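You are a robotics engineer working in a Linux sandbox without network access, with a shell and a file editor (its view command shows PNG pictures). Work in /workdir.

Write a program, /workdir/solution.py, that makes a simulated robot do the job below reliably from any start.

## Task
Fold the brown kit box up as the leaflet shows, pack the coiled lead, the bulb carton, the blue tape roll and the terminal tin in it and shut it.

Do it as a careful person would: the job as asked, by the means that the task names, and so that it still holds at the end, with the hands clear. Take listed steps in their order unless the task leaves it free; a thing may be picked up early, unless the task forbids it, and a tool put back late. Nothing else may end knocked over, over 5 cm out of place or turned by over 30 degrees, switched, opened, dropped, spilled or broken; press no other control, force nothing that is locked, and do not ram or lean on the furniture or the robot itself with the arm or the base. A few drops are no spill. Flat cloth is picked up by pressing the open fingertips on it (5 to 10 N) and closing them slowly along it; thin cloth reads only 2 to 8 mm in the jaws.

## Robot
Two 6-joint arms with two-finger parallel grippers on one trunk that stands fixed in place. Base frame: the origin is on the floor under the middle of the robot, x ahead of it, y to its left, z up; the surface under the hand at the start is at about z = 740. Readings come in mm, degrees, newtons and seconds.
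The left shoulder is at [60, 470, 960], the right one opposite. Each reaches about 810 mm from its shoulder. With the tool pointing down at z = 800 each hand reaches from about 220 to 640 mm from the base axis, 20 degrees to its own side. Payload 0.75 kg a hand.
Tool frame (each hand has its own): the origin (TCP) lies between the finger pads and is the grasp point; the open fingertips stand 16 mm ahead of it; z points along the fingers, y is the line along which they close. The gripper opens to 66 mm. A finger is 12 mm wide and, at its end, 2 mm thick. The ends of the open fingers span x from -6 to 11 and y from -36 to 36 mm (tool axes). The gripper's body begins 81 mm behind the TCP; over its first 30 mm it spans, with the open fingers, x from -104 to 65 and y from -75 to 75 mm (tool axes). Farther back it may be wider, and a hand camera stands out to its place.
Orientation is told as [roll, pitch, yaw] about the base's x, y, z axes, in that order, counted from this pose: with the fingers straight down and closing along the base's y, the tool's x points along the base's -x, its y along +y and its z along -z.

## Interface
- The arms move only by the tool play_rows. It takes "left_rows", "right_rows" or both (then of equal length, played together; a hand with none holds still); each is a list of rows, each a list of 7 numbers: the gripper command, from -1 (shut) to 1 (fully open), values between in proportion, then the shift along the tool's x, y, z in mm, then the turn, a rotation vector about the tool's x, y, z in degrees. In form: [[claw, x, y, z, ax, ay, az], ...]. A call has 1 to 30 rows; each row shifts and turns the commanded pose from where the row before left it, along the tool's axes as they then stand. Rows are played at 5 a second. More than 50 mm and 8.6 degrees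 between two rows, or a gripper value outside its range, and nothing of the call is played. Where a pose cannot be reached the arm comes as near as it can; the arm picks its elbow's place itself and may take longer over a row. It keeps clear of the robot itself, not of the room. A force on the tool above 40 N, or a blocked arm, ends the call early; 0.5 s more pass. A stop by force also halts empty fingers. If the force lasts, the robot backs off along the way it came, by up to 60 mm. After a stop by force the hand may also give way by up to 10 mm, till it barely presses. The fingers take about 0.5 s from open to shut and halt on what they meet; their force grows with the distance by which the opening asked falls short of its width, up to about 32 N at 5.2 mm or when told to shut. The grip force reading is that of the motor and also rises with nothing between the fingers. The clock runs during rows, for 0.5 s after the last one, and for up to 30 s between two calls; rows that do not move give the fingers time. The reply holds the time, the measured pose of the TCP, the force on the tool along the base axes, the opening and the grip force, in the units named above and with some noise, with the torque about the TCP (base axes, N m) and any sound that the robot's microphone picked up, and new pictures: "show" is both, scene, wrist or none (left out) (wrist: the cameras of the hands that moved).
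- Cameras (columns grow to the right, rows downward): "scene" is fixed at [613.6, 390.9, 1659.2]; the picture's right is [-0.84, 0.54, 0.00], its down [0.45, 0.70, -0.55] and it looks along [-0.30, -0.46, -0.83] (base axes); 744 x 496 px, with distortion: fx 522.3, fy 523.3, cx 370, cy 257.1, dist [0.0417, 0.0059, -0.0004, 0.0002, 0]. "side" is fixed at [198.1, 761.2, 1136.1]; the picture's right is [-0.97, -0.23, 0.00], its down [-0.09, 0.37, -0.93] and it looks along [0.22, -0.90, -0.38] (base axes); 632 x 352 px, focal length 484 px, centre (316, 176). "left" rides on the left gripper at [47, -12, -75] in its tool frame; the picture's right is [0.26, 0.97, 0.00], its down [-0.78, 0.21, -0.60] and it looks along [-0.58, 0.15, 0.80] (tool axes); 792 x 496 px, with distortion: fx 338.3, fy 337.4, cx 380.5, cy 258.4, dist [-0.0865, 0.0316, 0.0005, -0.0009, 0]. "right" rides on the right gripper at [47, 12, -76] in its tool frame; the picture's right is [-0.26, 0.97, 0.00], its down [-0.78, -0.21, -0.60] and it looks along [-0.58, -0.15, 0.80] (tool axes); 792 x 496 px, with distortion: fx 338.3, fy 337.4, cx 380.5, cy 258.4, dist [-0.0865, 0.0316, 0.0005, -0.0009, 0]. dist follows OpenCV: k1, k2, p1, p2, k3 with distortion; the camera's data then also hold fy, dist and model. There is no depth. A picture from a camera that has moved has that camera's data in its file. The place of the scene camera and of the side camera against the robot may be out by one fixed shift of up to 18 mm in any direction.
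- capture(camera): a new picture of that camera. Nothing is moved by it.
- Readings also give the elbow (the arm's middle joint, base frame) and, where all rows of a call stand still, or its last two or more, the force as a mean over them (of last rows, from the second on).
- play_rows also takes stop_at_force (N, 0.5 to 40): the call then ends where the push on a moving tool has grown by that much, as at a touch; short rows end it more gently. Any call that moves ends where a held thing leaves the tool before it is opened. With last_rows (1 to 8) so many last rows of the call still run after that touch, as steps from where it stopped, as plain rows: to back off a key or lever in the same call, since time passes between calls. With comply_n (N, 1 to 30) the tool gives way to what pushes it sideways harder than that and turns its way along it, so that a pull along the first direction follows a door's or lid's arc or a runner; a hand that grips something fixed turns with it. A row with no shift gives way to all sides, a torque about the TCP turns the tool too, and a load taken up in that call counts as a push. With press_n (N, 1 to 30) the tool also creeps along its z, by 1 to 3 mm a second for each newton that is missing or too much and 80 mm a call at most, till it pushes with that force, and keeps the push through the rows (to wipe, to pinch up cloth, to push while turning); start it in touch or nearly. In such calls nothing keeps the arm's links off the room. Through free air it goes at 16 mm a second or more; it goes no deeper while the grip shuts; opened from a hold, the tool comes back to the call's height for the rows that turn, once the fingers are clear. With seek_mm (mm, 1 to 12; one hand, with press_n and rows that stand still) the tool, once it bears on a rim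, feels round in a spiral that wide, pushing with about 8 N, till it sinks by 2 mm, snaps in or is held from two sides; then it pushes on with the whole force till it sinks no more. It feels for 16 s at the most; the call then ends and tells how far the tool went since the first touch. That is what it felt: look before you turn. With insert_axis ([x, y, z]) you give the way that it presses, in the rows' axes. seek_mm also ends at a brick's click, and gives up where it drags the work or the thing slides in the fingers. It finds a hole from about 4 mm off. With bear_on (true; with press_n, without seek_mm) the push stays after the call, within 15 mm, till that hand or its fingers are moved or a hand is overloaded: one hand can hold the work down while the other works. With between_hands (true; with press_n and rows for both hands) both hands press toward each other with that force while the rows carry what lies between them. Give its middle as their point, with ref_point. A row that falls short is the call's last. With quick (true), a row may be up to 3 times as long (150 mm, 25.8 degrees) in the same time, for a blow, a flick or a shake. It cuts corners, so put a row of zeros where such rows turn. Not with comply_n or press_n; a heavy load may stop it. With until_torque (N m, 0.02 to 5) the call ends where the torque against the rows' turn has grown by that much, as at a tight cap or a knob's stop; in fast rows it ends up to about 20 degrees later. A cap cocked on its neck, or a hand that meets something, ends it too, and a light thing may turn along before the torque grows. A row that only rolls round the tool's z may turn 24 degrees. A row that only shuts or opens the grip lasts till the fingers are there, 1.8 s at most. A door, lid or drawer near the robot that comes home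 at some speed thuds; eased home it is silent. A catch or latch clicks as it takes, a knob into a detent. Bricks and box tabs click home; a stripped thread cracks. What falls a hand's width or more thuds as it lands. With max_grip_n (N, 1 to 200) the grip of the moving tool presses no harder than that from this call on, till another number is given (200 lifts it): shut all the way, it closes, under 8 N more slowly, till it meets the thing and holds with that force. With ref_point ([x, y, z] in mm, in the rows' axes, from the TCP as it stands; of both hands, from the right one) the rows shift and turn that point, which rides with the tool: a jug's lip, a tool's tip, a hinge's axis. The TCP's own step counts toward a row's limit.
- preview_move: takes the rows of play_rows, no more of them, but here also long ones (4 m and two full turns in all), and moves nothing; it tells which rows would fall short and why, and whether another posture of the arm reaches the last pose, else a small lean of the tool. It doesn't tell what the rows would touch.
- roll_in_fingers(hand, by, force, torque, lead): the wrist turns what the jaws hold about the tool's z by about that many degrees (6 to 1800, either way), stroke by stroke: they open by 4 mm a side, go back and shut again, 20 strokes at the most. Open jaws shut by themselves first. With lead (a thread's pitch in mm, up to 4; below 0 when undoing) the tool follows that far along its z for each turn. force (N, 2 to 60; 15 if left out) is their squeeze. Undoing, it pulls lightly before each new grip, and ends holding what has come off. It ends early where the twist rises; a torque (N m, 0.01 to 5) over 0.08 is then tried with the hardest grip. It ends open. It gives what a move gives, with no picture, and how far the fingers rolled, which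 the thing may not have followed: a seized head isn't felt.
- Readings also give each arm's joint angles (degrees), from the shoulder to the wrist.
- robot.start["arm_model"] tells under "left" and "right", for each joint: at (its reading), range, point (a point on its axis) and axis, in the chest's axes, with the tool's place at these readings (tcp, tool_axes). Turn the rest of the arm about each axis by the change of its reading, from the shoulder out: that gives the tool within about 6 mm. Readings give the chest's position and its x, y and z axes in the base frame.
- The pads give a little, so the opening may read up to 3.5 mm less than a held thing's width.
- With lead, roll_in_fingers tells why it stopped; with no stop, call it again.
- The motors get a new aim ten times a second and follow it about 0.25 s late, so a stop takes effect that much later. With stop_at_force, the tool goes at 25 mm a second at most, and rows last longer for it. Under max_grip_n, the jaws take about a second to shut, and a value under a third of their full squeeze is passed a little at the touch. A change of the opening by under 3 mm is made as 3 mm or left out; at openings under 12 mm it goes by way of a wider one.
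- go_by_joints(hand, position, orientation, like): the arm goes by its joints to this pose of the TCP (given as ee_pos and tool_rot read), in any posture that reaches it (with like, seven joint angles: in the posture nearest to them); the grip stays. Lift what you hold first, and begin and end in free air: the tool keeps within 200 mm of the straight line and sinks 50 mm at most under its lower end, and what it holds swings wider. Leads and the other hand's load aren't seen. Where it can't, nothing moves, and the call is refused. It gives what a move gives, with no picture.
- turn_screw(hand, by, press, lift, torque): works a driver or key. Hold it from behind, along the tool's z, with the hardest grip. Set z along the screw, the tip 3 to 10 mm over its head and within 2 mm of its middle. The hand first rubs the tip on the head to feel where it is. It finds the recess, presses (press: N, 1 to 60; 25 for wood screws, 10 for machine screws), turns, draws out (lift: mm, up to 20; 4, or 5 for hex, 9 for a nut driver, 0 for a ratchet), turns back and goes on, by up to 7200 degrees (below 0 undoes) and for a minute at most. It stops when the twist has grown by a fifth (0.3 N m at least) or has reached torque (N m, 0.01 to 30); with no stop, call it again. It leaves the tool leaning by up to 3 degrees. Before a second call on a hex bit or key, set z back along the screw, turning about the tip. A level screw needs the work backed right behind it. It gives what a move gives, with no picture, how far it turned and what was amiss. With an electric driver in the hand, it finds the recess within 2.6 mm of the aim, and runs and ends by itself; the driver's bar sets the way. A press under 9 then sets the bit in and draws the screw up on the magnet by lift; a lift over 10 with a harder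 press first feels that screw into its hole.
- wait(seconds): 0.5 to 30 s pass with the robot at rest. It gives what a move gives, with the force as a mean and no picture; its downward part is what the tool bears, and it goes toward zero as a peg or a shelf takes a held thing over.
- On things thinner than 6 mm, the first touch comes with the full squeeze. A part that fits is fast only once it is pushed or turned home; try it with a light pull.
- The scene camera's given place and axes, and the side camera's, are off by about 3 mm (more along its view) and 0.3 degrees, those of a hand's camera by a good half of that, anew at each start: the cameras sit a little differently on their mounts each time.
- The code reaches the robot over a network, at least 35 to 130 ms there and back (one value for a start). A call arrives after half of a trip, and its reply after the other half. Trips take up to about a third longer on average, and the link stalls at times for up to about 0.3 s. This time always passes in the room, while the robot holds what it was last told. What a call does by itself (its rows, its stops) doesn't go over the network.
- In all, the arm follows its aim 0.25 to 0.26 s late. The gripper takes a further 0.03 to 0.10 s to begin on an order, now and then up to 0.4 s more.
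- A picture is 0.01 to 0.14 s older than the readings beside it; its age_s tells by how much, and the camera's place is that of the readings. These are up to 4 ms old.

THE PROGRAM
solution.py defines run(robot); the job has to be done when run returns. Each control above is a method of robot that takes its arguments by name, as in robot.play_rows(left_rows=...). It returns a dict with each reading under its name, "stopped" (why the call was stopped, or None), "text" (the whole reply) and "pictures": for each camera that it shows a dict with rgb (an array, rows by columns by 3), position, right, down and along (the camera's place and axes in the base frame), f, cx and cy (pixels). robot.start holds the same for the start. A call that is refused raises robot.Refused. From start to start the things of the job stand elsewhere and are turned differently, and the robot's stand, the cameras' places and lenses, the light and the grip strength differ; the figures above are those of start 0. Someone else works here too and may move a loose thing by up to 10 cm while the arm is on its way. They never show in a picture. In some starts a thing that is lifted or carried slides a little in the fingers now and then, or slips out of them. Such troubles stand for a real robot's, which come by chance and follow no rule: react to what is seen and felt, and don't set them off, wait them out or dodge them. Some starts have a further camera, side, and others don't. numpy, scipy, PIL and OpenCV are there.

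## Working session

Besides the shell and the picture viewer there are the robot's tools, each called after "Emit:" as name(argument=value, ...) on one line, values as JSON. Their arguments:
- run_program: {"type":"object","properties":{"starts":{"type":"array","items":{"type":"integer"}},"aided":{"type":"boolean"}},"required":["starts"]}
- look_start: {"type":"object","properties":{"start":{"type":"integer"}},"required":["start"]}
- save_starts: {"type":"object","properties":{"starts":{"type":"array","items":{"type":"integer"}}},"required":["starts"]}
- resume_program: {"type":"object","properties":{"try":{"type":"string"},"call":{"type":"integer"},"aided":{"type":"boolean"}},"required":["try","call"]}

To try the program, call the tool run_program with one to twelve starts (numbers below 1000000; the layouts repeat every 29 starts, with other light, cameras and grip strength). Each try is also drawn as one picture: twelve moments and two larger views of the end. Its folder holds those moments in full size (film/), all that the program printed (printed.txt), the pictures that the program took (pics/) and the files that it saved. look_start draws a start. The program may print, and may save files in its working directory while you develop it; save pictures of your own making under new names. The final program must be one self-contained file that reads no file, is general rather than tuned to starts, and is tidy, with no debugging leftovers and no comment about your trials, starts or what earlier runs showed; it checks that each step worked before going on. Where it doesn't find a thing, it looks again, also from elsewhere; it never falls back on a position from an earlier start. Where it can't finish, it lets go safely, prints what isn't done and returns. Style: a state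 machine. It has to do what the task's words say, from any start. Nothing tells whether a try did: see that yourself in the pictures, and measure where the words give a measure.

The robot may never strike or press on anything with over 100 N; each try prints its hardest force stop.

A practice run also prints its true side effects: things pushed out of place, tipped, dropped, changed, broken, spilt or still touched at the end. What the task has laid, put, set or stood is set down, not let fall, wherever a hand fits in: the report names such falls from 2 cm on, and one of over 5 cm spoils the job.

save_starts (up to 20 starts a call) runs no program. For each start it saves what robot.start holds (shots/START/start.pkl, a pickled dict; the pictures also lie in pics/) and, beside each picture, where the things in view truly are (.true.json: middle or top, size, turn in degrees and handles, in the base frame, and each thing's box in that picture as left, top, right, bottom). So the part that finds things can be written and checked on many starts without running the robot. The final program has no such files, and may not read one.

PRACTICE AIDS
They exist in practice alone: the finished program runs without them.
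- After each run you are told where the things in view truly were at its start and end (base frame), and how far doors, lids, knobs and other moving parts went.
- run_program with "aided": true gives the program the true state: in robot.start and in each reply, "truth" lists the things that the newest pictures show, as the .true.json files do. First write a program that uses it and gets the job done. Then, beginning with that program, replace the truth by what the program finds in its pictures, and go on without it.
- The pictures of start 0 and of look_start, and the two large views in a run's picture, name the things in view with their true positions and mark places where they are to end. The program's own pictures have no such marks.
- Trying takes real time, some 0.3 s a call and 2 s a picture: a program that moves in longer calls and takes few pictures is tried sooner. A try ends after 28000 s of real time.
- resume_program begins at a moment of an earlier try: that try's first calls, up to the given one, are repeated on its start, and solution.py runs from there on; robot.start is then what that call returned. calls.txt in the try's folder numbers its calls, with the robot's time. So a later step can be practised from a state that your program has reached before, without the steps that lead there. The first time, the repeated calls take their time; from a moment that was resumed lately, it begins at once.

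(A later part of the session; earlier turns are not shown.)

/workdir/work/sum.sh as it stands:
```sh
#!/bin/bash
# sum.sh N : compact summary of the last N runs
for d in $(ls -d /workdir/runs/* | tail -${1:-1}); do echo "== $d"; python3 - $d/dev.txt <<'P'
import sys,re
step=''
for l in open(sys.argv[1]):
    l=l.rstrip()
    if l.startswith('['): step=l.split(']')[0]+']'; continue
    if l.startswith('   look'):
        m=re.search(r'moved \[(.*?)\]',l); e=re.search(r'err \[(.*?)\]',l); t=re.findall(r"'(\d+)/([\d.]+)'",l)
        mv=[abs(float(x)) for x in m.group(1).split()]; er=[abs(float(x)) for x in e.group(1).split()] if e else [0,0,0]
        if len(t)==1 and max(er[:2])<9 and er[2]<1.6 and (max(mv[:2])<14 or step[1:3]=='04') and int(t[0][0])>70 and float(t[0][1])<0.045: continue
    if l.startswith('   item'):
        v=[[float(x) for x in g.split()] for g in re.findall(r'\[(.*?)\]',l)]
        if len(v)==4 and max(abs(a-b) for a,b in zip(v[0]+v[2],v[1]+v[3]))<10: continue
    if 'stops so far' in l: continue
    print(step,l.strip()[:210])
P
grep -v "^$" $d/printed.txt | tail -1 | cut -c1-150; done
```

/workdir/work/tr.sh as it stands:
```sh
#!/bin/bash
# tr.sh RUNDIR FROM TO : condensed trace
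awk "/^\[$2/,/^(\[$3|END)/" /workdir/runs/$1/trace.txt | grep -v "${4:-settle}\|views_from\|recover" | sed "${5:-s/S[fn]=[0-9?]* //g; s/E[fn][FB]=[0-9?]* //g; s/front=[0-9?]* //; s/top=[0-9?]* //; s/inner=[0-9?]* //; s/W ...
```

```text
truly, at the start (base frame, mm): brown kit box middle [409.0, 2.0, 741.0], turned 159.0 degrees; coiled lead middle [363.0, 328.0, 750.0], turned 68.0 degrees; brown kit box inside top [409.0, 1.0, 742.0], turned 159.0 degrees; bulb carton middle [501.0, 242.0, 754.0], turned -65.0 degrees; blue tape roll middle [669.0, 252.0, 749.0], turned -18.0 degrees; terminal tin middle [467.0, -440.0, 750.0], turned -131.0 degrees; brown kit box back wall middle [368.0, -102.0, 741.0], turned to -0.0 degrees (shut 90.0, open 0.0); brown kit box right back ear middle [264.0, -60.0, 741.0], turned to 0.0 degrees (shut 90.0, open 0.0); brown kit box lid middle [329.0, -202.0, 741.0], turned to 0.0 degrees (shut 90.0, open 0.0); brown kit box right side middle [304.0, 44.0, 741.0], turned to 0.0 degrees (shut 90.0, open 0.0); brown kit box right lid wing middle [232.0, -168.0, 741.0], turned to 0.0 degrees (shut 90.0, open 0.0); brown kit box left back ear middle [473.0, -142.0, 741.0], turned to 0.0 degrees (shut 90.0, open 0.0); brown kit box left lid wing middle [424.0, -243.0, 741.0], turned to 0.0 degrees (shut 90.0, open 0.0); brown kit box left side middle [514.0, -39.0, 741.0], turned to -0.0 degrees (shut 90.0, open 0.0); brown kit box inner wall middle [471.0, 161.0, 741.0], turned to -0.0 degrees (shut 90.0, open 0.0); brown kit box right front ear middle [346.0, 148.0, 741.0], turned to -0.0 degrees (shut 90.0, open 0.0)
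truly, at the end (base frame, mm): brown kit box middle [378.0, 2.0, 741.0], turned 179.0 degrees; coiled lead middle [411.0, 30.0, 753.0], turned 2.0 degrees; brown kit box inside top [378.0, 1.0, 742.0], turned 179.0 degrees; bulb carton middle [342.0, 30.0, 756.0], turned -91.0 degrees; blue tape roll middle [408.0, -31.0, 752.0], turned 91.0 degrees; brown kit box wall top middle [380.0, 85.0, 794.0], turned to 84.1 degrees (shut 90.0, open 0.0); brown kit box lid flap middle [380.0, 78.0, 773.0], turned to 87.3 degrees (shut 90.0, open 0.0); brown kit box front wall middle [380.0, 88.0, 768.0], turned to 89.5 degrees (shut 90.0, open 0.0); brown kit box right front ear middle [323.0, 86.0, 768.0], turned to 89.6 degrees (shut 90.0, open 0.0); brown kit box inner wall middle [380.0, 82.0, 768.0], turned to 95.6 degrees (shut 90.0, open 0.0); brown kit box left front ear middle [437.0, 84.0, 767.0], turned to 89.6 degrees (shut 90.0, open 0.0); brown kit box back wall middle [377.0, -85.0, 768.0], turned to 87.6 degrees (shut 90.0, open 0.0); brown kit box lid middle [378.0, -4.0, 794.0], turned to 91.9 degrees (shut 90.0, open 0.0); brown kit box left back ear middle [435.0, -82.0, 767.0], turned to 89.5 degrees (shut 90.0, open 0.0); brown kit box right lid wing middle [296.0, 1.0, 774.0], turned to 90.1 degrees (shut 90.0, open 0.0); brown kit box right side middle [292.0, 3.0, 768.0], turned to 89.6 degrees (shut 90.0, open 0.0)
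truly, parts that move: brown kit box back wall turns from 90 (shut) to 0 (open) degrees: -0 at the start, -0.5 to 90.5 on the way, 87.6 at the end; brown kit box right back ear turns from 90 (shut) to 0 (open) degrees: 0 at the start, -47.1 to 143 on the way, 89.5 at the end; brown kit box lid turns from 90 (shut) to 0 (open) degrees: 0 at the start, -1.5 to 91.9 on the way, 91.9 at the end; brown kit box right side turns from 90 (shut) to 0 (open) degrees: 0 at the start, -12.1 to 152.6 on the way, 89.6 at the end; brown kit box right lid wing turns from 90 (shut) to 0 (open) degrees: 0 at the start, 0 to 151.6 on the way, 90.1 at the end; brown kit box left back ear turns from 90 (shut) to 0 (open) degrees: 0 at the start, -67.1 to 147.1 on the way, 89.5 at the end; brown kit box left lid wing turns from 90 (shut) to 0 (open) degrees: 0 at the start, 0 to 158 on the way, 93.8 at the end; brown kit box left side turns from 90 (shut) to 0 (open) degrees: -0 at the start, -0 to 158.4 on the way, 89.9 at the end

start 84: the program ran to its end; ended at 1055 s after 506 calls; force stops 0; side effects: none; picture: runs/055_start84/film.png
truly, at the start (base frame, mm): brown kit box middle [430.0, -124.0, 741.0], turned -166.0 degrees; coiled lead middle [351.0, 131.0, 750.0], turned -130.0 degrees; brown kit box inside top [430.0, -125.0, 742.0], turned -166.0 degrees; bulb carton middle [347.0, 244.0, 754.0], turned 178.0 degrees; blue tape roll middle [523.0, 167.0, 749.0], turned 29.0 degrees; terminal tin middle [480.0, -555.0, 750.0], turned 143.0 degrees; brown kit box inner wall middle [389.0, 41.0, 741.0], turned to -0.0 degrees (shut 90.0, open 0.0); brown kit box right side middle [321.0, -151.0, 741.0], turned to -0.0 degrees (shut 90.0, open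 0.0); brown kit box wall top middle [396.0, 13.0, 741.0], turned to -0.0 degrees (shut 90.0, open 0.0); brown kit box right back ear middle [348.0, -259.0, 741.0], turned to 0.0 degrees (shut 90.0, open 0.0); brown kit box back wall middle [457.0, -233.0, 741.0], turned to -0.0 degrees (shut 90.0, open 0.0); brown kit box front wall middle [403.0, -15.0, 741.0], turned to -0.0 degrees (shut 90.0, open 0.0); brown kit box right front ear middle [294.0, -42.0, 741.0], turned to -0.0 degrees (shut 90.0, open 0.0); brown kit box left side middle [539.0, -97.0, 741.0], turned to -0.0 degrees (shut 90.0, open 0.0); brown kit box left front ear middle [512.0, 12.0, 741.0], turned to -0.0 degrees (shut 90.0, open 0.0); brown kit box left back ear middle [566.0, -205.0, 741.0], turned to 0.0 degrees (shut 90.0, open 0.0)
truly, at the end (base frame, mm): brown kit box middle [382.0, 1.0, 741.0], turned 180.0 degrees; coiled lead middle [414.0, 29.0, 753.0], turned -169.0 degrees; brown kit box inside top [382.0, -1.0, 742.0], turned 180.0 degrees; bulb carton middle [344.0, 30.0, 756.0], turned 89.0 degrees; blue tape roll middle [592.0, 319.0, 749.0], turned 46.0 degrees; terminal tin middle [480.0, -555.0, 750.0], turned 143.0 degrees; brown kit box lid flap middle [381.0, -312.0, 760.0], turned to 57.3 degrees (shut 90.0, open 0.0); brown kit box right lid wing middle [299.0, -222.0, 762.0], turned to 90.6 degrees (shut 90.0, open 0.0); brown kit box lid middle [381.0, -219.0, 741.0], turned to -0.0 degrees (shut 90.0, open 0.0); brown kit box left lid wing middle [463.0, -223.0, 762.0], turned to 91.1 degrees (shut 90.0, open 0.0); brown kit box wall top middle [383.0, 84.0, 794.0], turned to 83.9 degrees (shut 90.0, open 0.0); folded blue t-shirt middle [473.0, 688.0, 769.0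], turned -89.0 degrees; brown kit box back wall middle [382.0, -111.0, 741.0], turned to 0.0 degrees (shut 90.0, open 0.0); brown kit box right front ear middle [326.0, 84.0, 767.0], turned to 89.6 degrees (shut 90.0, open 0.0); brown kit box right back ear middle [324.0, -84.0, 767.0], turned to 84.7 degrees (shut 90.0, open 0.0); brown kit box front wall middle [383.0, 87.0, 768.0], turned to 89.5 degrees (shut 90.0, open 0.0)
truly, parts that move: brown kit box inner wall turns from 90 (shut) to 0 (open) degrees: -0 at the start, -3.8 to 107.8 on the way, 95.3 at the end; brown kit box right side turns from 90 (shut) to 0 (open) degrees: -0 at the start, -6.9 to 152.3 on the way, 90 at the end; brown kit box wall top turns from 90 (shut) to 0 (open) degrees: -0 at the start, -0.1 to 98.2 on the way, 83.9 at the end; brown kit box right back ear turns from 90 (shut) to 0 (open) degrees: 0 at the start, -45.3 to 142.6 on the way, 84.7 at the end; brown kit box back wall turns from 90 (shut) to 0 (open) degrees: -0 at the start, -1.1 to 4.8 on the way, 0 at the end; brown kit box front wall turns from 90 (shut) to 0 (open) degrees: -0 at the start, -0.9 to 90.5 on the way, 89.5 at the end; brown kit box right front ear turns from 90 (shut) to 0 (open) degrees: -0 at the start, -45.3 to 140.9 on the way, 89.6 at the end; brown kit box left side turns from 90 (shut) to 0 (open) degrees: -0 at the start, -0 to 154.1 on the way, 90.1 at the end
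pack the blue tape roll: a hand can't get to [596. 316. 796.]
pack the blue tape roll: a hand can't get to [596. 316. 796.]
pack the blue tape roll: a hand can't get to [596. 316. 796.]
pack the blue tape roll: a hand can't get to [596. 316. 796.]
pack the blue tape roll: a hand can't get to [596. 316. 796.]
Not done: pack the blue tape roll; pack the terminal tin; lift the lid; shut the box

start 86: the program ran to its end; ended at 256 s after 142 calls; force stops 0; side effects: none; picture: runs/055_start86/film.png
truly, at the start (base frame, mm): brown kit box middle [476.0, -33.0, 741.0], turned 178.0 degrees; coiled lead middle [407.0, 233.0, 750.0], turned 59.0 degrees; brown kit box inside top [476.0, -35.0, 742.0], turned 178.0 degrees; bulb carton middle [517.0, 368.0, 754.0], turned -83.0 degrees; blue tape roll middle [528.0, 222.0, 749.0], turned -41.0 degrees; terminal tin middle [602.0, -460.0, 750.0], turned -84.0 degrees; brown kit box right front ear middle [368.0, 83.0, 741.0], turned to -0.0 degrees (shut 90.0, open 0.0); brown kit box inner wall middle [482.0, 137.0, 741.0], turned to -0.0 degrees (shut 90.0, open 0.0); brown kit box wall top middle [481.0, 108.0, 741.0], turned to -0.0 degrees (shut 90.0, open 0.0); brown kit box front wall middle [480.0, 79.0, 741.0], turned to -0.0 degrees (shut 90.0, open 0.0); brown kit box right side middle [363.0, -29.0, 741.0], turned to -0.0 degrees (shut 90.0, open 0.0); brown kit box right back ear middle [359.0, -140.0, 741.0], turned to 0.0 degrees (shut 90.0, open 0.0); brown kit box right lid wing middle [364.0, -252.0, 741.0], turned to 0.0 degrees (shut 90.0, open 0.0); brown kit box back wall middle [471.0, -145.0, 741.0], turned to -0.0 degrees (shut 90.0, open 0.0); brown kit box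 left front ear middle [592.0, 75.0, 741.0], turned to -0.0 degrees (shut 90.0, open 0.0); brown kit box lid middle [467.0, -252.0, 741.0], turned to 0.0 degrees (shut 90.0, open 0.0)
truly, at the end (base frame, mm): brown kit box middle [476.0, -33.0, 741.0], turned 178.0 degrees; coiled lead middle [407.0, 233.0, 750.0], turned 59.0 degrees; brown kit box inside top [476.0, -35.0, 742.0], turned 178.0 degrees; bulb carton middle [517.0, 368.0, 754.0], turned -83.0 degrees; blue tape roll middle [528.0, 222.0, 749.0], turned -41.0 degrees; terminal tin middle [602.0, -460.0, 750.0], turned -84.0 degrees; brown kit box lid flap middle [463.0, -355.0, 741.0], turned to 0.0 degrees (shut 90.0, open 0.0); brown kit box right lid wing middle [364.0, -252.0, 741.0], turned to 0.0 degrees (shut 90.0, open 0.0); brown kit box lid middle [467.0, -252.0, 741.0], turned to 0.0 degrees (shut 90.0, open 0.0); brown kit box right back ear middle [359.0, -140.0, 741.0], turned to 0.0 degrees (shut 90.0, open 0.0); brown kit box left lid wing middle [570.0, -260.0, 741.0], turned to 0.0 degrees (shut 90.0, open 0.0); brown kit box back wall middle [471.0, -145.0, 741.0], turned to -0.0 degrees (shut 90.0, open 0.0); brown kit box inner wall middle [482.0, 137.0, 741.0], turned to -0.0 degrees (shut 90.0, open 0.0); brown kit box right front ear middle [368.0, 83.0, 741.0], turned to -0.0 degrees (shut 90.0, open 0.0); brown kit box wall top middle [481.0, 108.0, 741.0], turned to -0.0 degrees (shut 90.0, open 0.0); brown kit box left back ear middle [584.0, -149.0, 741.0], turned to 0.0 degrees (shut 90.0, open 0.0)
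truly, parts that move: brown kit box right front ear turns from 90 (shut) to 0 (open) degrees: -0 at the start, -0 to -0 on the way, -0 at the end; brown kit box inner wall turns from 90 (shut) to 0 (open) degrees: -0 at the start, -0 to -0 on the way, -0 at the end; brown kit box wall top turns from 90 (shut) to 0 (open) degrees: -0 at the start, -0 to -0 on the way, -0 at the end; brown kit box front wall turns from 90 (shut) to 0 (open) degrees: -0 at the start, -0 to -0 on the way, -0 at the end; brown kit box right side turns from 90 (shut) to 0 (open) degrees: -0 at the start, -0 to -0 on the way, -0 at the end; brown kit box right back ear turns from 90 (shut) to 0 (open) degrees: 0 at the start, 0 to 0 on the way, 0 at the end; brown kit box right lid wing turns from 90 (shut) to 0 (open) degrees: 0 at the start, 0 to 0 on the way, 0 at the end; brown kit box back wall turns from 90 (shut) to 0 (open) degrees: -0 at the start, -0 to -0 on the way, -0 at the end
survey the table: the table's edge isn't to be seen
survey the table: the table's edge isn't to be seen
survey the table: the table's edge isn't to be seen
survey the table: the table's edge isn't to be seen
survey the table: the table's edge isn't to be seen
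Not done: survey the table; make room; lay the blank over the table's edge; get hold of the blank; raise the far side; raise the near side; stand the sides up; fold the front ears in; fold the back ears in; roll the front wall in; latch the front wall; raise the far wing; raise the near wing; raise the flap; stand the wings up; pack the coiled lead; pack the bulb carton; pack the blue tape roll; pack the terminal tin; lift the lid; shut the box

start 87: the program ran to its end; ended at 595 s after 325 calls; force stops 1, the hardest at 40 N; side effects: none; picture: runs/055_start87/film.png
truly, at the start (base frame, mm): brown kit box middle [415.0, -107.0, 741.0], turned 154.0 degrees; coiled lead middle [426.0, 163.0, 750.0], turned -48.0 degrees; brown kit box inside top [415.0, -108.0, 742.0], turned 154.0 degrees; bulb carton middle [394.0, 294.0, 754.0], turned -151.0 degrees; blue tape roll middle [532.0, 172.0, 749.0], turned 97.0 degrees; terminal tin middle [427.0, -490.0, 750.0], turned -125.0 degrees; brown kit box right back ear middle [266.0, -159.0, 741.0], turned to 0.0 degrees (shut 90.0, open 0.0); brown kit box right side middle [314.0, -58.0, 741.0], turned to 0.0 degrees (shut 90.0, open 0.0); brown kit box back wall middle [367.0, -208.0, 741.0], turned to -0.0 degrees (shut 90.0, open 0.0); brown kit box right front ear middle [363.0, 43.0, 741.0], turned to -0.0 degrees (shut 90.0, open 0.0); brown kit box right lid wing middle [226.0, -264.0, 741.0], turned to 0.0 degrees (shut 90.0, open 0.0); brown kit box lid middle [320.0, -305.0, 741.0], turned to -0.0 degrees (shut 90.0, open 0.0); brown kit box left back ear middle [468.0, -256.0, 741.0], turned to 0.0 degrees (shut 90.0, open 0.0); brown kit box front wall middle [464.0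, -6.0, 741.0], turned to -0.0 degrees (shut 90.0, open 0.0); brown kit box left side middle [517.0, -156.0, 741.0], turned to -0.0 degrees (shut 90.0, open 0.0); brown kit box inner wall middle [489.0, 46.0, 741.0], turned to -0.0 degrees (shut 90.0, open 0.0)
truly, at the end (base frame, mm): brown kit box middle [380.0, 13.0, 741.0], turned -177.0 degrees; coiled lead middle [345.0, 410.0, 750.0], turned -19.0 degrees; brown kit box inside top [380.0, 12.0, 742.0], turned -177.0 degrees; bulb carton middle [435.0, 381.0, 754.0], turned -136.0 degrees; blue tape roll middle [572.0, 323.0, 749.0], turned 113.0 degrees; terminal tin middle [427.0, -490.0, 750.0], turned -125.0 degrees; brown kit box lid flap middle [396.0, -309.0, 741.0], turned to 0.0 degrees (shut 90.0, open 0.0); brown kit box right lid wing middle [288.0, -214.0, 741.0], turned to 0.1 degrees (shut 90.0, open 0.0); brown kit box lid middle [391.0, -206.0, 741.0], turned to -0.0 degrees (shut 90.0, open 0.0); brown kit box inner wall middle [372.0, 182.0, 751.0], turned to -1.2 degrees (shut 90.0, open 0.0); brown kit box wall top middle [374.0, 154.0, 742.0], turned to 18.4 degrees (shut 90.0, open 0.0); brown kit box left lid wing middle [494.0, -204.0, 742.0], turned to 1.2 degrees (shut 90.0, open 0.0); brown kit box right front ear middle [281.0, 120.0, 767.0], turned to -12.2 degrees (shut 90.0, open 0.0); brown kit box front wall middle [375.0, 125.0, 741.0], turned to 0.2 degrees (shut 90.0, open 0.0); brown kit box right back ear middle [292.0, -102.0, 767.0], turned to -12.2 degrees (shut 90.0, open 0.0); folded blue t-shirt middle [473.0, 688.0, 769.0], turned -89.0 degrees
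truly, parts that move: brown kit box right back ear turns from 90 (shut) to 0 (open) degrees: 0 at the start, -26.5 to 0.1 on the way, -12.2 at the end; brown kit box right side turns from 90 (shut) to 0 (open) degrees: 0 at the start, -10.1 to 146.9 on the way, 86.6 at the end; brown kit box back wall turns from 90 (shut) to 0 (open) degrees: -0 at the start, -0.9 to 4.9 on the way, 0 at the end; brown kit box right front ear turns from 90 (shut) to 0 (open) degrees: -0 at the start, -26.6 to 0.6 on the way, -12.2 at the end; brown kit box right lid wing turns from 90 (shut) to 0 (open) degrees: 0 at the start, 0 to 0.2 on the way, 0.1 at the end; brown kit box lid turns from 90 (shut) to 0 (open) degrees: -0 at the start, -0.2 to 0.1 on the way, -0 at the end; brown kit box left back ear turns from 90 (shut) to 0 (open) degrees: 0 at the start, -70.1 to 0.1 on the way, -36.8 at the end; brown kit box front wall turns from 90 (shut) to 0 (open) degrees: -0 at the start, -0.1 to 5.3 on the way, 0.2 at the end
fold the front ears in: stopped in row 1 (right hand): the force on the tool passed its limit at 40 N (the readings are from after the stop); the commanded pose is now the measured one
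fold the front ears in: a pinch missed the card
fold the front ears in: a pinch missed the card
fold the front ears in: a pinch missed the card
fold the front ears in: a pinch missed the card
Not done: fold the front ears in; fold the back ears in; roll the front wall in; latch the front wall; raise the far wing; raise the near wing; raise the flap; stand the wings up; pack the coiled lead; pack the bulb carton; pack the blue tape roll; pack the terminal tin; lift the lid; shut the box
```

```bash
cd /workdir; bash work/sum.sh 12 2>&1 | cut -c1-230 | head -120
```

```text
== /workdir/runs/055_start70
[01 @4 9s] cal 6 [-3.8  2.3 -0.2] [ 0.8  0.1 -0.3 -0.6 -2.  -2.8] [-0.7 -0.1 -0.   1.  -0.  -1.4]
[02 @26 73s] edge [247.8   0.   -0.4] lead [ 5.6 -3.4] carton [ 7.2 -3.8] roll [ 5.6 -5.1] tin [ 1.8 -2. ] 1321
[12 @315 692s] TEXT 320 heard: click, click
[22 @540 1125s] END 621 1248s Sf=90 Sn=90 EfF=90 EnF=90 EfB=90 EnB=90 front=90 top=85 inner=95 back=88 lid=92 flap=87 Wf=93 Wn=90 lead [-30.2 -34. ] carton [ 39.  -29.4] roll [-32.8  35.2] tin [34.4 38.8]
== /workdir/runs/055_start72
[01 @4 9s] cal 5 [ 6.9 -5.4  0.2] [ 1.2 -0.   0.  -6.6  3.8  5. ] [ 0.6  0.   0.2 -0.8  0.3 -0.4]
[02 @26 72s] edge [287.6   0.    0.7] lead [-11.8  -1.9] carton [-8.6  8.8] roll [-7.3  4. ] tin [-3.1  7. ] 880
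[03 @34 92s] item bulb carton [440.4 241.8] true [449. 233.] -> [458.6 339.9] true [470. 331.]
[03 @34 92s] item blue tape roll [521.7 133. ] true [529. 129.] -> [580.5 319.9] true [591. 309.]
[03 @34 92s] item coiled lead [414.2 116.1] true [426. 118.] -> [400.  410.4] true [413. 402.]
[12 @317 682s] TEXT 326 heard: click, click
[17 @419 897s] item coiled lead [400.  410.4] true [413. 402.] -> [411.4  29.7] true [417.  22.]
[18 @457 954s] item bulb carton [458.6 339.9] true [470. 331.] -> [344.5  27.3] true [350.  22.]
[19 @478 985s] item blue tape roll [580.5 319.9] true [591. 309.] -> [411.9 -36.5] true [419. -44.]
[22 @546 1112s] END 629 1236s Sf=90 Sn=90 EfF=90 EnF=90 EfB=90 EnB=90 front=90 top=89 inner=91 back=88 lid=90 flap=90 Wf=91 Wn=91 lead [-29.5 -29.5] carton [ 37.5 -29.7] roll [-31.3  37.6] tin [29.7 37.5]
== /workdir/runs/055_start73
[01 @4 9s] cal 6 [-6.8 -2.7  0.4] [-0.1  0.  -0.4 -0.6 -1.2  1.3] [-0.7  0.2 -0.3  1.8 -1.8  3.3]
[02 @26 70s] edge [250.4   0.    0.1] lead [3.6 2.1] carton [6.1 0.3] roll [5.9 1. ] tin [4.5 2. ] 1336
[11 @268 588s] TEXT 296 heard: click, click
[22 @530 1093s] END 615 1219s Sf=90 Sn=90 EfF=90 EnF=90 EfB=90 EnB=90 front=90 top=94 inner=87 back=88 lid=93 flap=85 Wf=90 Wn=89 lead [-30. -26.] carton [ 40. -34.] roll [-30.  34.] tin [31. 41.]
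== /workdir/runs/055_start74
[01 @4 9s] cal 6 [ 0.5 -3.  -0.2] [-0.7  0.4  0.2  0.7  0.7 -0.8] [ 0.4  0.   0.  -0.2 -1.3  1.2]
[02 @27 73s] edge [242.8   0.    0.4] lead [-5.6 -3.3] carton [-2.6  2. ] roll [-4.   2.8] tin [1.9 2.9] 1242
[09 @215 416s] STOPPED 237 stopped in row 27 (left hand): the arm was blocked; the commanded pose is now the measured one
[09 @215 416s] TROUBLE 237 stopped in row 27 (left hand): the arm was blocked; the commanded pose is now the measured one ['<lambda>', 'fold_ears', 'move', 'follow', '_send']
[09 @215 416s] look 250: moved [ 53.4  15.4 -48.5] err [ 1.5 -2.3  0.6] ['324/0.009'] | Sf=78 Sn=89 EfF=81 EnF=-7 EfB=-32 EnB=10 top=18
[09_1 @250 497s] TEXT 256 right hand out of reach, approached as far as the arm can: row 8 (row 8: the arm would meet the robot's body; short by 11.0 mm and 0.0 degrees)
[09_1 @250 497s] TROUBLE 256 a hand fell short ['<lambda>', 'fold_ears', 'leave_box', 'carry_box', 'slide_box', 'drag', 'go', 'move', 'follow', '_send']
[09_2 @264 522s] TEXT 270 right hand out of reach, approached as far as the arm can: row 8 (row 8: the arm would meet the robot's body; short by 12.0 mm and 0.0 degrees)
[09_2 @264 522s] TROUBLE 270 a hand fell short ['<lambda>', 'fold_ears', 'leave_box', 'carry_box', 'slide_box', 'drag', 'go', 'move', 'follow', '_send']
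[09_3 @278 543s] TEXT 284 right hand out of reach, approached as far as the arm can: row 8 (row 8: the arm would meet the robot's body; short by 14.0 mm and 0.0 degrees)
[09_3 @278 543s] TROUBLE 284 a hand fell short ['<lambda>', 'fold_ears', 'leave_box', 'carry_box', 'slide_box', 'drag', 'go', 'move', 'follow', '_send']
[09_4 @292 565s] TEXT 298 right hand out of reach, approached as far as the arm can: row 8 (row 8: the arm would meet the robot's body; short by 9.0 mm and 0.0 degrees)
[09_4 @292 565s] TROUBLE 298 a hand fell short ['<lambda>', 'fold_ears', 'leave_box', 'carry_box', 'slide_box', 'drag', 'go', 'move', 'follow', '_send']
[09_4 @292 565s] END 304 590s Sf=79 Sn=89 EfF=81 EnF=-7 EfB=-32 EnB=7 top=19 lead [ 237.8 -348.7] carton [ 153.1 -368. ] roll [  87.6 -428.8] tin [-396.   259.6]
Not done: fold the front ears in; fold the back ears in; roll the front wall in; latch the front wall; raise the far wing; raise the near wing; raise 
== /workdir/runs/055_start76
[01 @8 18s] cal 6 [-3.4  0.2 -0.9] [ 1.4  0.5 -0.6 -2.5 -1.8  1. ] [-1.1 -0.2  0.1  1.8  0.7  0.9]
[02 @30 80s] edge [245.5   0.   -0.5] lead [-2.2  0.4] carton [ 0.7 -0.1] roll [-0.5 -2.1] tin [ 6.6 -0.9] 1051
[09 @240 446s] STOPPED 268 stopped in row 28 (right hand): the arm was blocked; the commanded pose is now the measured one
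[09 @240 446s] TROUBLE 268 stopped in row 28 (right hand): the arm was blocked; the commanded pose is now the measured one ['<lambda>', 'fold_ears', 'move', 'follow', '_send']
[09 @240 446s] look 281: moved [ 33.4  19.7 -41.7] err [-1.3 -2.3 -0.7] ['294/0.009'] | Sn=88 Sf=72 EnF=-7 EfF=80 EnB=6 EfB=-10 top=18
[09_1 @281 533s] TEXT 287 left hand out of reach, approached as far as the arm can: row 10 (row 10: the arm would meet the robot's body; short by 13.0 mm and 0.0 degrees)
[09_1 @281 533s] TROUBLE 287 a hand fell short ['<lambda>', 'fold_ears', 'leave_box', 'carry_box', 'slide_box', 'drag', 'go', 'move', 'follow', '_send']
[09_2 @295 558s] TEXT 301 left hand out of reach, approached as far as the arm can: row 10 (row 10: the arm would meet the robot's body; short by 25.0 mm and 0.0 degrees)
[09_2 @295 558s] TROUBLE 301 a hand fell short ['<lambda>', 'fold_ears', 'leave_box', 'carry_box', 'slide_box', 'drag', 'go', 'move', 'follow', '_send']
[09_3 @309 581s] TEXT 315 left hand out of reach, approached as far as the arm can: row 10 (row 10: the arm would meet the robot's body; short by 19.0 mm and 0.0 degrees)
[09_3 @309 581s] TROUBLE 315 a hand fell short ['<lambda>', 'fold_ears', 'leave_box', 'carry_box', 'slide_box', 'drag', 'go', 'move', 'follow', '_send']
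[09_4 @323 603s] TEXT 329 left hand out of reach, approached as far as the arm can: row 10 (row 10: the arm would meet the robot's body; short by 23.0 mm and 0.0 degrees)
[09_4 @323 603s] TROUBLE 329 a hand fell short ['<lambda>', 'fold_ears', 'leave_box', 'carry_box', 'slide_box', 'drag', 'go', 'move', 'follow', '_send']
[09_4 @323 603s] END 335 628s Sn=88 Sf=72 EnF=-7 EfF=80 EnB=6 EfB=-10 top=18 lead [-379.5  173.7] carton [-287.   329.6] roll [-466.6  151.5] tin [ 351.  -385.6]
Not done: fold the front ears in; fold the back ears in; roll the front wall in; latch the front wall; raise the far wing; raise the near wing; raise 
== /workdir/runs/055_start78
[01 @4 10s] cal 6 [-4.3 -0.6 -0.7] [ 0.8  0.6 -0.7 -0.8 -2.3  0.3] [-1.4 -0.2 -0.2  2.6  1.   0.1]
[02 @27 74s] edge [247.9   0.   -0.6] lead [ 6.9 -3.4] carton [ 9.8 -3.2] roll [ 7.6 -5.4] tin [-0.6 -2.4] 1461
[03 @35 94s] STOPPED 113 stopped in row 5 (left hand): the held thing left the tool; the commanded pose is now the measured one
[03 @35 94s] TROUBLE 113 stopped in row 5 (left hand): the held thing left the tool; the commanded pose is now the measured one ['make_room', 'set_aside', '_carry', 'carry_item', 'go', 'move', 'follow', '_send']
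[11 @367 725s] STOPPED 391 stopped in row 3 (left hand): the held thing left the tool; the commanded pose is now the measured one
[12 @400 795s] TEXT 405 heard: click, click
[19 @561 1107s] item blue tape roll [618. 206.] true [612. 166.] -> [412.3 -31. ] true [408. -28.]
[22 @634 1238s] END 715 1362s Sf=90 Sn=89 EfF=90 EnF=90 EfB=90 EnB=90 front=90 top=82 inner=97 back=88 lid=91 flap=88 Wf=95 Wn=90 lead [-30.5 -29.5] carton [ 38.5 -28.7] roll [-32.4  33.6] tin [33.7 37.4]
make room: stopped in row 5 (left hand): the held thing left the tool; the commanded pose is now the measured one
== /workdir/runs/055_start79
[01 @4 9s] cal 6 [3.2 0.9 0.2] [-1.2 -0.4  0.1  3.5  1.4 -1.5] [ 0.9  0.1  0.2 -1.9 -0.4  1.4]
[02 @27 72s] edge [240.9   0.    0.3] lead [-2.8  0.9] carton [-2.6  0.7] roll [-2.6 -2.3] tin [-1.4 -0.7] 1343
[11 @312 644s] TEXT 344 heard: click, click
[22 @584 1151s] END 667 1274s Sf=89 Sn=89 EfF=90 EnF=90 EfB=90 EnB=90 front=90 top=86 inner=94 back=88 lid=92 flap=87 Wf=93 Wn=89 lead [-30. -32.] carton [ 38. -30.] roll [-33.  38.] tin [35. 41.]
== /workdir/runs/055_start80
[01 @4 9s] cal 6 [5.3 0.7 0. ] [ 0.3 -0.2 -0.  -1.1  1.5  1.5] [ 0.6  0.2 -0.  -2.1  1.4 -0.2]
[02 @26 73s] edge [238.3   0.    0. ] lead [-6.5 -7.1] carton [-3.4  2.4] roll [-5.6 -0.6] tin [-5.9  1.5] 1256
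[03 @34 94s] TROUBLE 63 the coiled lead has been moved ['make_room', 'set_aside', '_carry']
[11 @300 660s] TEXT 329 heard: click, click
[22 @564 1180s] END 648 1311s Sf=90 Sn=89 EfF=90 EnF=90 EfB=90 EnB=89 front=90 top=88 inner=93 back=88 lid=90 flap=88 Wf=92 Wn=91 lead [-29. -29.] carton [ 39. -29.] roll [-31.  35.] tin [32. 37.]
make room: the coiled lead has been moved
== /workdir/runs/055_start81
[01 @4 8s] cal 6 [-3.  -2.5 -0.3] [ 0.3  0.2 -0.3 -1.7 -0.1  5.1] [ 0.7 -0.2  0.7 -1.5 -2.8  0.9]
[02 @27 72s] edge [247.    0.    0.2] lead [1.6 0.9] carton [4.1 0.5] roll [ 2.8 -0.4] tin [4.3 2.3] 1358
[11 @301 636s] TEXT 330 heard: click, click
[22 @578 1145s] END 656 1265s Sf=90 Sn=90 EfF=90 EnF=90 EfB=90 EnB=90 front=90 top=84 inner=96 back=88 lid=92 flap=87 Wf=94 Wn=90 lead [-32.5 -28.6] carton [ 36.5 -27.4] roll [-30.6  32.5] tin [33.2 44.6]
== /workdir/runs/055_start84
[01 @4 9s] cal 6 [ 3.2 -0.9  0.1] [-0.6  0.2  0.1  1.8  0.9  0.3] [-0.1 -0.3 -0.2  0.2  0.5 -0. ]
[02 @26 72s] edge [240.8   0.    0.1] lead [-7.6 -7.6] carton [-2.7 -1.1] roll [-3.3 -1.1] tin [-3.3  0.7] 945
[11 @283 621s] TEXT 311 heard: click, click
[19 @472 993s] TROUBLE 473 a hand can't get to [596. 316. 796.] ['<lambda>', 'pack', '_carry', 'carry_item', 'go', 'move']
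[19_1 @480 1005s] TROUBLE 481 a hand can't get to [596. 316. 796.] ['<lambda>', 'pack', '_carry', 'carry_item', 'go', 'move']
[19_2 @487 1017s] TROUBLE 488 a hand can't get to [596. 316. 796.] ['<lambda>', 'pack', '_carry', 'carry_item', 'go', 'move']
[19_3 @494 1030s] TROUBLE 495 a hand can't get to [596. 316. 796.] ['<lambda>', 'pack', '_carry', 'carry_item', 'go', 'move']
[19_4 @501 1042s] TROUBLE 502 a hand can't get to [596. 316. 796.] ['<lambda>', 'pack', '_carry', 'carry_item', 'go', 'move']
[19_4 @501 1042s] END 506 1055s Sf=90 Sn=90 EfF=90 EnF=90 EfB=89? EnB=85 front=90 top=84 inner=95 flap=57 Wf=91 Wn=91 lead [-32. -28.] carton [ 38. -29.] roll [-210. -318.] tin [-98. 556.]
Not done: pack the blue tape roll; pack the terminal tin; lift the lid; shut the box
== /workdir/runs/055_start86
[01 @4 10s] cal 5 [ 4.8 -0.1 -0.5] [ 1.4  0.4 -0.2 -3.6  0.3  2.4] [-0.4  0.1 -0.2  0.1  1.8  2.3]
[02 @26 72s] TROUBLE 34 the table's edge isn't to be seen ['_survey', 'survey_table']
[02_1 @36 96s] TROUBLE 60 the table's edge isn't to be seen ['_survey', 'survey_table']
[02_2 @62 134s] TROUBLE 86 the table's edge isn't to be seen ['_survey', 'survey_table']
[02_3 @88 171s] TROUBLE 112 the table's edge isn't to be seen ['_survey', 'survey_table']
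[02_4 @114 209s] TROUBLE 138 the table's edge isn't to be seen ['_survey', 'survey_table']
[02_4 @114 209s] END 142 256s  lead [  78.2 -263.4] carton [ -27.  -402.2] roll [ -43.1 -256.7] tin [-140.8  422.3]
Not done: survey the table; make room; lay the blank over the table's edge; get hold of the blank; raise the far side; raise the near side; stand the 
== /workdir/runs/055_start87
[01 @4 9s] cal 6 [-2.3 -0.4 -0.1] [ 1.3  0.8 -0.7 -3.5 -0.9 -1.3] [-0.1 -0.1  0.2 -0.6 -0.6 -2.3]
[02 @26 71s] edge [246.4   0.   -0.3] lead [-1.7 -9.5] carton [ 4.4 -1.7] roll [ 4.1 -2.2] tin [-1.  -0.2] 1111
[09 @225 416s] STOPPED 243 stopped in row 1 (right hand): the force on the tool passed its limit at 40 N (the readings are from after the stop); the commanded pose is now the measured one
[09 @225 416s] TROUBLE 243 stopped in row 1 (right hand): the force on the tool passed its limit at 40 N (the readings are from after the stop); the commanded pose is now the measured one ['<lambda>', 'fold_ears', 'grip', '_s
[09_1 @252 477s] TROUBLE 262 a pinch missed the card ['<lambda>', 'fold_ears', 'pinch']
[09_2 @271 505s] TROUBLE 283 a pinch missed the card ['<lambda>', 'fold_ears', 'pinch']
[09_3 @292 535s] TROUBLE 299 a pinch missed the card ['<lambda>', 'fold_ears', 'pinch']
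[09_4 @308 561s] TROUBLE 318 a pinch missed the card ['<lambda>', 'fold_ears', 'pinch']
[09_4 @308 561s] END 325 595s Sf=87 Sn=87 EfF=81 EnF=-12 EfB=-37 EnB=-12 top=18 lead [  14.2 -398.3] carton [ -74.2 -364.6] roll [-208.  -299.5] tin [-20.6 504.8]
Not done: fold the front ears in; fold the back ears in; roll the front wall in; latch the front wall; raise the far wing; raise the near wing; raise 
```

```bash
cd /workdir; for r in 74 76 87; do echo "== $r"; bash work/tr.sh 055_start$r "08 " "09_1" zzzz "s/zz//;" | grep -v "overfold.settle" | tail -42; done
```

```text
== 74
 201 stand_up.overfold | F [-67.4 -43.2 93.5] m[-0.1 1.8 3.5] w65.9
 202 stand_up.overfold.go | F [110.9 -44.6 10.1] m[-0.8 0.4 1.1] w65.9
 203 stand_up.overfold | F [ 25.5 -41.2 27.8] m[6.8 3.8 5.5] w65.9
 209 stand_up.overfold | F [ 67.2 -44.3 92.2] m[-0. 0.7 2.2] w65.9
 210 stand_up.let_up.bear | B [-1.9 47.3 3.4] m[-1.9 -2.7 1.9] w0.0
 211 stand_up.let_up.shift | B [-1.1 49.9 21.8] m[-1.1 -0.1 0.3] w0.0
 look 215: moved [-1.3 -4.3 0.3] err [ 0.2 -3.1 0.2] Sf~95 Sn~91 ['417/0.008'] | Sf=95 Sn=91 EfF=-37 EnF=-23 EfB=-40 EnB=-23 top=45
[09 @215 416s] fold the front ears in
 216 fold_ears.hold.go | B [ 0.4 49.8 16.4] m[ 0.4 -0.2 -0.1] w0.0
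 217 fold_ears.hold | B [ 0.2 48.2 3.4] m[ 0.2 -1.8 1.9] w0.0
 218 fold_ears.hold.bear | B [-0.5 47.6 3.1] m[-0.5 -2.4 1.6] w0.0
 219 fold_ears.flatten_front.go | F [ 1. -145.9 36.5] m[1. 0.9 2.9] w0.0
 220 fold_ears.flatten_front | F [ 0.2 -170.1 2.8] m[0.2 2. 3.5] w0.0
 221 fold_ears.flatten_front.bear | F [ 0.1 -170.1 2. ] m[0.1 2. 2.8] w0.0
 223 fold_ears.flatten_front.let_up.bear | F [ -0. -170.1 2. ] m[-0. 2. 2.8] w0.0
 224 fold_ears.flatten_front.let_up.shift | F [ -1. -168.4 23.6] m[-1. 3.7 4.3] w0.0
 225 fold_ears.go | F [-103.1 -117.2 29.7] m[0.2 1.4 1.8] w65.5
 226 fold_ears.settle | F [-102.8 -118.1 26.6] m[ 0.5 0.5 -1.4] w65.5
 227 fold_ears.pinch.grip | F [-104. -118.9 26.4] m[-0.8 -0.3 -1.6] w1.5
 228 fold_ears | F [-49.9 -87. 29.1] m[-2. -2.1 -3.7] w1.5
 229 fold_ears | F [-64.2 -55.2 28.2] m[-2.3 -2.7 -4.2] w1.5
 231 fold_ears | F [-50.1 -77.5 29.5] m[-1.5 -3. -3.3] w1.5
 232 fold_ears.grip | F [-49.5 -74.3 35.7] m[-0.9 0.2 2.9] w36.3
 233 fold_ears | F [-49.2 -71.8 92.8] m[-0.5 2.7 2.8] w36.3
 234 fold_ears.go | F [ 102.6 -116.1 31.3] m[-0.7 2.5 3.4] w65.9
 235 fold_ears.settle | F [ 103.9 -118.9 27.3] m[ 0.7 -0.3 -0.6] w65.9
 236 fold_ears.pinch.grip | F [ 103.4 -119.8 26.7] m[ 0.1 -1.2 -1.2] w1.5
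 TEXT 237 stops so far: 1
 STOPPED 237 stopped in row 27 (left hand): the arm was blocked; the commanded pose is now the measured one
 237 fold_ears | F [ 23.3 -127.4 30.2] m[0. 0. 0.] w10.4
 TROUBLE 237 stopped in row 27 (left hand): the arm was blocked; the commanded pose is now the measured one ['<lambda>', 'fold_ears', 'move', 'follow', '_send']
 TEXT 238 stops so far: 1
 TEXT 239 stops so far: 1
 TEXT 240 stops so far: 1
 TEXT 241 stops so far: 1
 TEXT 242 stops so far: 1
 TEXT 243 stops so far: 1
 TEXT 245 stops so far: 1
 TEXT 247 stops so far: 1
 TEXT 249 stops so far: 1
 look 250: moved [ 53.4 15.4 -48.5] err [ 1.5 -2.3 0.6] ['324/0.009'] | Sf=78 Sn=89 EfF=81 EnF=-7 EfB=-32 EnB=10 top=18
[09_1 @250 497s] fold the front ears in
== 76
 look 240: moved [ 1.8 -0.4 0.6] err [-1.5 -0.2 0. ] Sf~89 Sn~90 ['336/0.006'] | Sn=90 Sf=88 EnF=-23 EfF=-14 EnB=-23 EfB=-14 top=44
[09 @240 446s] fold the front ears in
 241 fold_ears.hold.go | B [-0.3 46.7 16.9] m[-0.3 -3.3 0.4] w0.0
 242 fold_ears.hold.settle | B [ 0.9 49.7 14.1] m[ 0.9 -0.3 -2.4] w0.0
 243 fold_ears.hold.settle | B [-0. 51.3 14.1] m[-0. 1.3 -2.4] w0.0
 244 fold_ears.hold.settle | B [ 1.1 52.2 14. ] m[ 1.1 2.2 -2.5] w0.0
 245 fold_ears.hold.settle | B [-0.3 51.1 15.4] m[-0.3 1.1 -1.1] w0.0
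 246 fold_ears.hold.settle | B [-1.8 47.6 17.5] m[-1.8 -2.4 1. ] w0.0
 247 fold_ears.hold.settle | B [ 2.4 48.6 18. ] m[ 2.4 -1.4 1.5] w0.0
 248 fold_ears.hold | B [ 1. 49.7 4.2] m[ 1. -0.3 2.7] w0.0
 249 fold_ears.hold.bear | B [ 0.5 49. 3.6] m[ 0.5 -1. 2.1] w0.0
 250 fold_ears.flatten_front.go | F [ -2.1 -145.1 37.3] m[-2.1 1.7 3.8] w0.0
 251 fold_ears.flatten_front | F [ -1.2 -170.9 3.2] m[-1.2 1.3 3.9] w0.0
 252 fold_ears.flatten_front.bear | F [ -1. -171.3 1.6] m[-1. 0.8 2.3] w0.0
 254 fold_ears.flatten_front.let_up.bear | F [ -1.2 -171.2 1.4] m[-1.2 0.9 2.1] w0.0
 255 fold_ears.flatten_front.let_up.shift | F [ -1.5 -170. 22.3] m[-1.5 2.1 3. ] w0.0
 256 fold_ears.go | F [-103.2 -119.9 28.5] m[-0. -1.3 0.6] w66.0
 257 fold_ears.pinch.grip | F [-103.6 -120.7 25.5] m[-0.4 -2.1 -2.4] w1.4
 258 fold_ears | F [-49. -87.2 31. ] m[-1.1 -2.3 -1.8] w1.4
 259 fold_ears | F [-63.3 -55.7 29. ] m[-1.4 -3.3 -3.4] w1.4
 261 fold_ears | F [-49.4 -77.9 30.1] m[-0.8 -3.4 -2.7] w1.4
 262 fold_ears.grip | F [-50.6 -76.9 35.3] m[-1.9 -2.4 2.5] w36.4
 263 fold_ears | F [-50. -76.7 93.7] m[-1.3 -2.2 3.7] w36.4
 264 fold_ears.go | F [ 102.3 -120.5 29.4] m[-1. -1.9 1.5] w66.0
 265 fold_ears.settle | F [ 104.4 -121.2 26.1] m[ 1.2 -2.6 -1.8] w66.0
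 266 fold_ears.settle | F [ 103.4 -119.9 27. ] m[ 0.2 -1.3 -0.9] w66.0
 267 fold_ears.pinch.grip | F [ 103.2 -119.4 27.4] m[-0.1 -0.8 -0.5] w1.4
 TEXT 268 stops so far: 1
 STOPPED 268 stopped in row 28 (right hand): the arm was blocked; the commanded pose is now the measured one
 268 fold_ears | F [ 20. -127. 29.7] m[0. 0. 0.] w11.6
 TROUBLE 268 stopped in row 28 (right hand): the arm was blocked; the commanded pose is now the measured one ['<lambda>', 'fold_ears', 'move', 'follow', '_send']
 TEXT 269 stops so far: 1
 TEXT 270 stops so far: 1
 TEXT 271 stops so far: 1
 TEXT 272 stops so far: 1
 TEXT 273 stops so far: 1
 TEXT 274 stops so far: 1
 TEXT 276 stops so far: 1
 TEXT 278 stops so far: 1
 TEXT 280 stops so far: 1
 look 281: moved [ 33.4 19.7 -41.7] err [-1.3 -2.3 -0.7] ['294/0.009'] | Sn=88 Sf=72 EnF=-7 EfF=80 EnB=6 EfB=-10 top=18
[09_1 @281 533s] fold the front ears in
== 87
 200 stand_up.hold.settle | B [-0.5 49.1 14.2] m[-0.5 -0.9 -2.3] w0.0
 201 stand_up.hold.settle | B [-0.5 49.1 16.4] m[-0.5 -0.9 -0.1] w0.0
 202 stand_up.hold | B [-1.6 46.2 3.8] m[-1.6 -3.8 2.3] w0.0
 203 stand_up.hold.bear | B [-2.7 45.6 3.6] m[-2.7 -4.4 2.1] w0.0
 204 stand_up.overfold.go | F [-107.6 -44.9 15. ] m[1.8 0.1 3.5] w65.8
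 206 stand_up.overfold | F [-28.6 -47.9 28. ] m[-9.8 -2.9 5.8] w65.9
 212 stand_up.overfold | F [-63. -43.7 93.1] m[4.2 1.3 3.1] w65.8
 213 stand_up.overfold.go | F [112.4 -44.6 11.6] m[1.1 0.4 2.6] w65.8
 215 stand_up.overfold | F [ 29.2 -42.1 25.7] m[10.4 2.9 3.5] w65.9
 219 stand_up.overfold | F [ 69.7 -44.4 92.4] m[2.5 0.6 2.4] w65.8
 220 stand_up.let_up.bear | B [-4.9 46.4 3.8] m[-4.9 -3.6 2.3] w0.0
 221 stand_up.let_up.shift | B [-1.9 49.6 21.8] m[-1.9 -0.4 0.3] w0.0
 look 225: moved [-4.1 -1.3 0.6] err [-2.4 0.3 -0.7] Sf~94 Sn~87 ['393/0.008'] | Sf=94 Sn=87 EfF=-36 EnF=-12 EfB=-37 EnB=-12 top=46
[09 @225 416s] fold the front ears in
 226 fold_ears.hold.go | B [-0.2 49.4 16.5] m[-0.2 -0.6 -0. ] w0.0
 227 fold_ears.hold | B [-3.2 46.7 3.7] m[-3.2 -3.3 2.2] w0.0
 228 fold_ears.hold.bear | B [-4.1 46.5 3.4] m[-4.1 -3.5 1.9] w0.0
 229 fold_ears.flatten_front.go | F [ 2.7 -146.1 35.5] m[2.7 0.7 2. ] w0.0
 230 fold_ears.flatten_front | F [ 2. -169.6 2.8] m[2. 2.5 3.5] w0.0
 231 fold_ears.flatten_front.bear | F [ 1.9 -169.5 2.5] m[1.9 2.6 3.2] w0.0
 233 fold_ears.flatten_front.let_up.bear | F [ 1.8 -169.6 2.6] m[1.8 2.5 3.3] w0.0
 234 fold_ears.flatten_front.let_up.shift | F [ 1.2 -169. 22.2] m[1.2 3.1 2.9] w0.0
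 235 fold_ears.go | F [ -99.2 -118.8 29.4] m[ 4. -0.2 1.5] w65.9
 236 fold_ears.settle | F [-102.2 -118.5 25.3] m[ 1.1 0.1 -2.6] w65.9
 237 fold_ears.settle | F [-103.1 -118.4 26.6] m[ 0.1 0.2 -1.3] w65.9
 238 fold_ears.pinch.grip | F [-103.5 -119.3 25.7] m[-0.2 -0.7 -2.2] w1.4
 239 fold_ears | F [-48.8 -88.4 30.2] m[-0.9 -3.5 -2.7] w1.4
 240 fold_ears | F [-62.5 -57.3 27.4] m[-0.6 -4.9 -5. ] w1.4
 242 fold_ears | F [-47.8 -79.5 28.6] m[ 0.9 -5. -4.3] w1.3
 TEXT 243 stops so far: 1, the hardest at 40 N
 STOPPED 243 stopped in row 1 (right hand): the force on the tool passed its limit at 40 N (the readings are from after the stop); the commanded pose is now the measured one
 243 fold_ears.grip | F [-46.8 -77.9 32.7] m[0. 0. 0.] w36.3
 TROUBLE 243 stopped in row 1 (right hand): the force on the tool passed its limit at 40 N (the readings are from after the stop); the commanded pose is now the measured one ['<lambda>', 'fo
 TEXT 244 stops so far: 1, the hardest at 40 N
 TEXT 245 stops so far: 1, the hardest at 40 N
 TEXT 246 stops so far: 1, the hardest at 40 N
 TEXT 247 stops so far: 1, the hardest at 40 N
 TEXT 248 stops so far: 1, the hardest at 40 N
 TEXT 249 stops so far: 1, the hardest at 40 N
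 TEXT 251 stops so far: 1, the hardest at 40 N
 look 252: moved [ 3.6 -2.8 1.4] err [-2.7 0.7 -0.3] ['336/0.021'] | Sf=87 Sn=87 EfF=81 EnF=-12 EfB=-37 EnB=-12 top=18
[09_1 @252 477s] fold the front ears in
```

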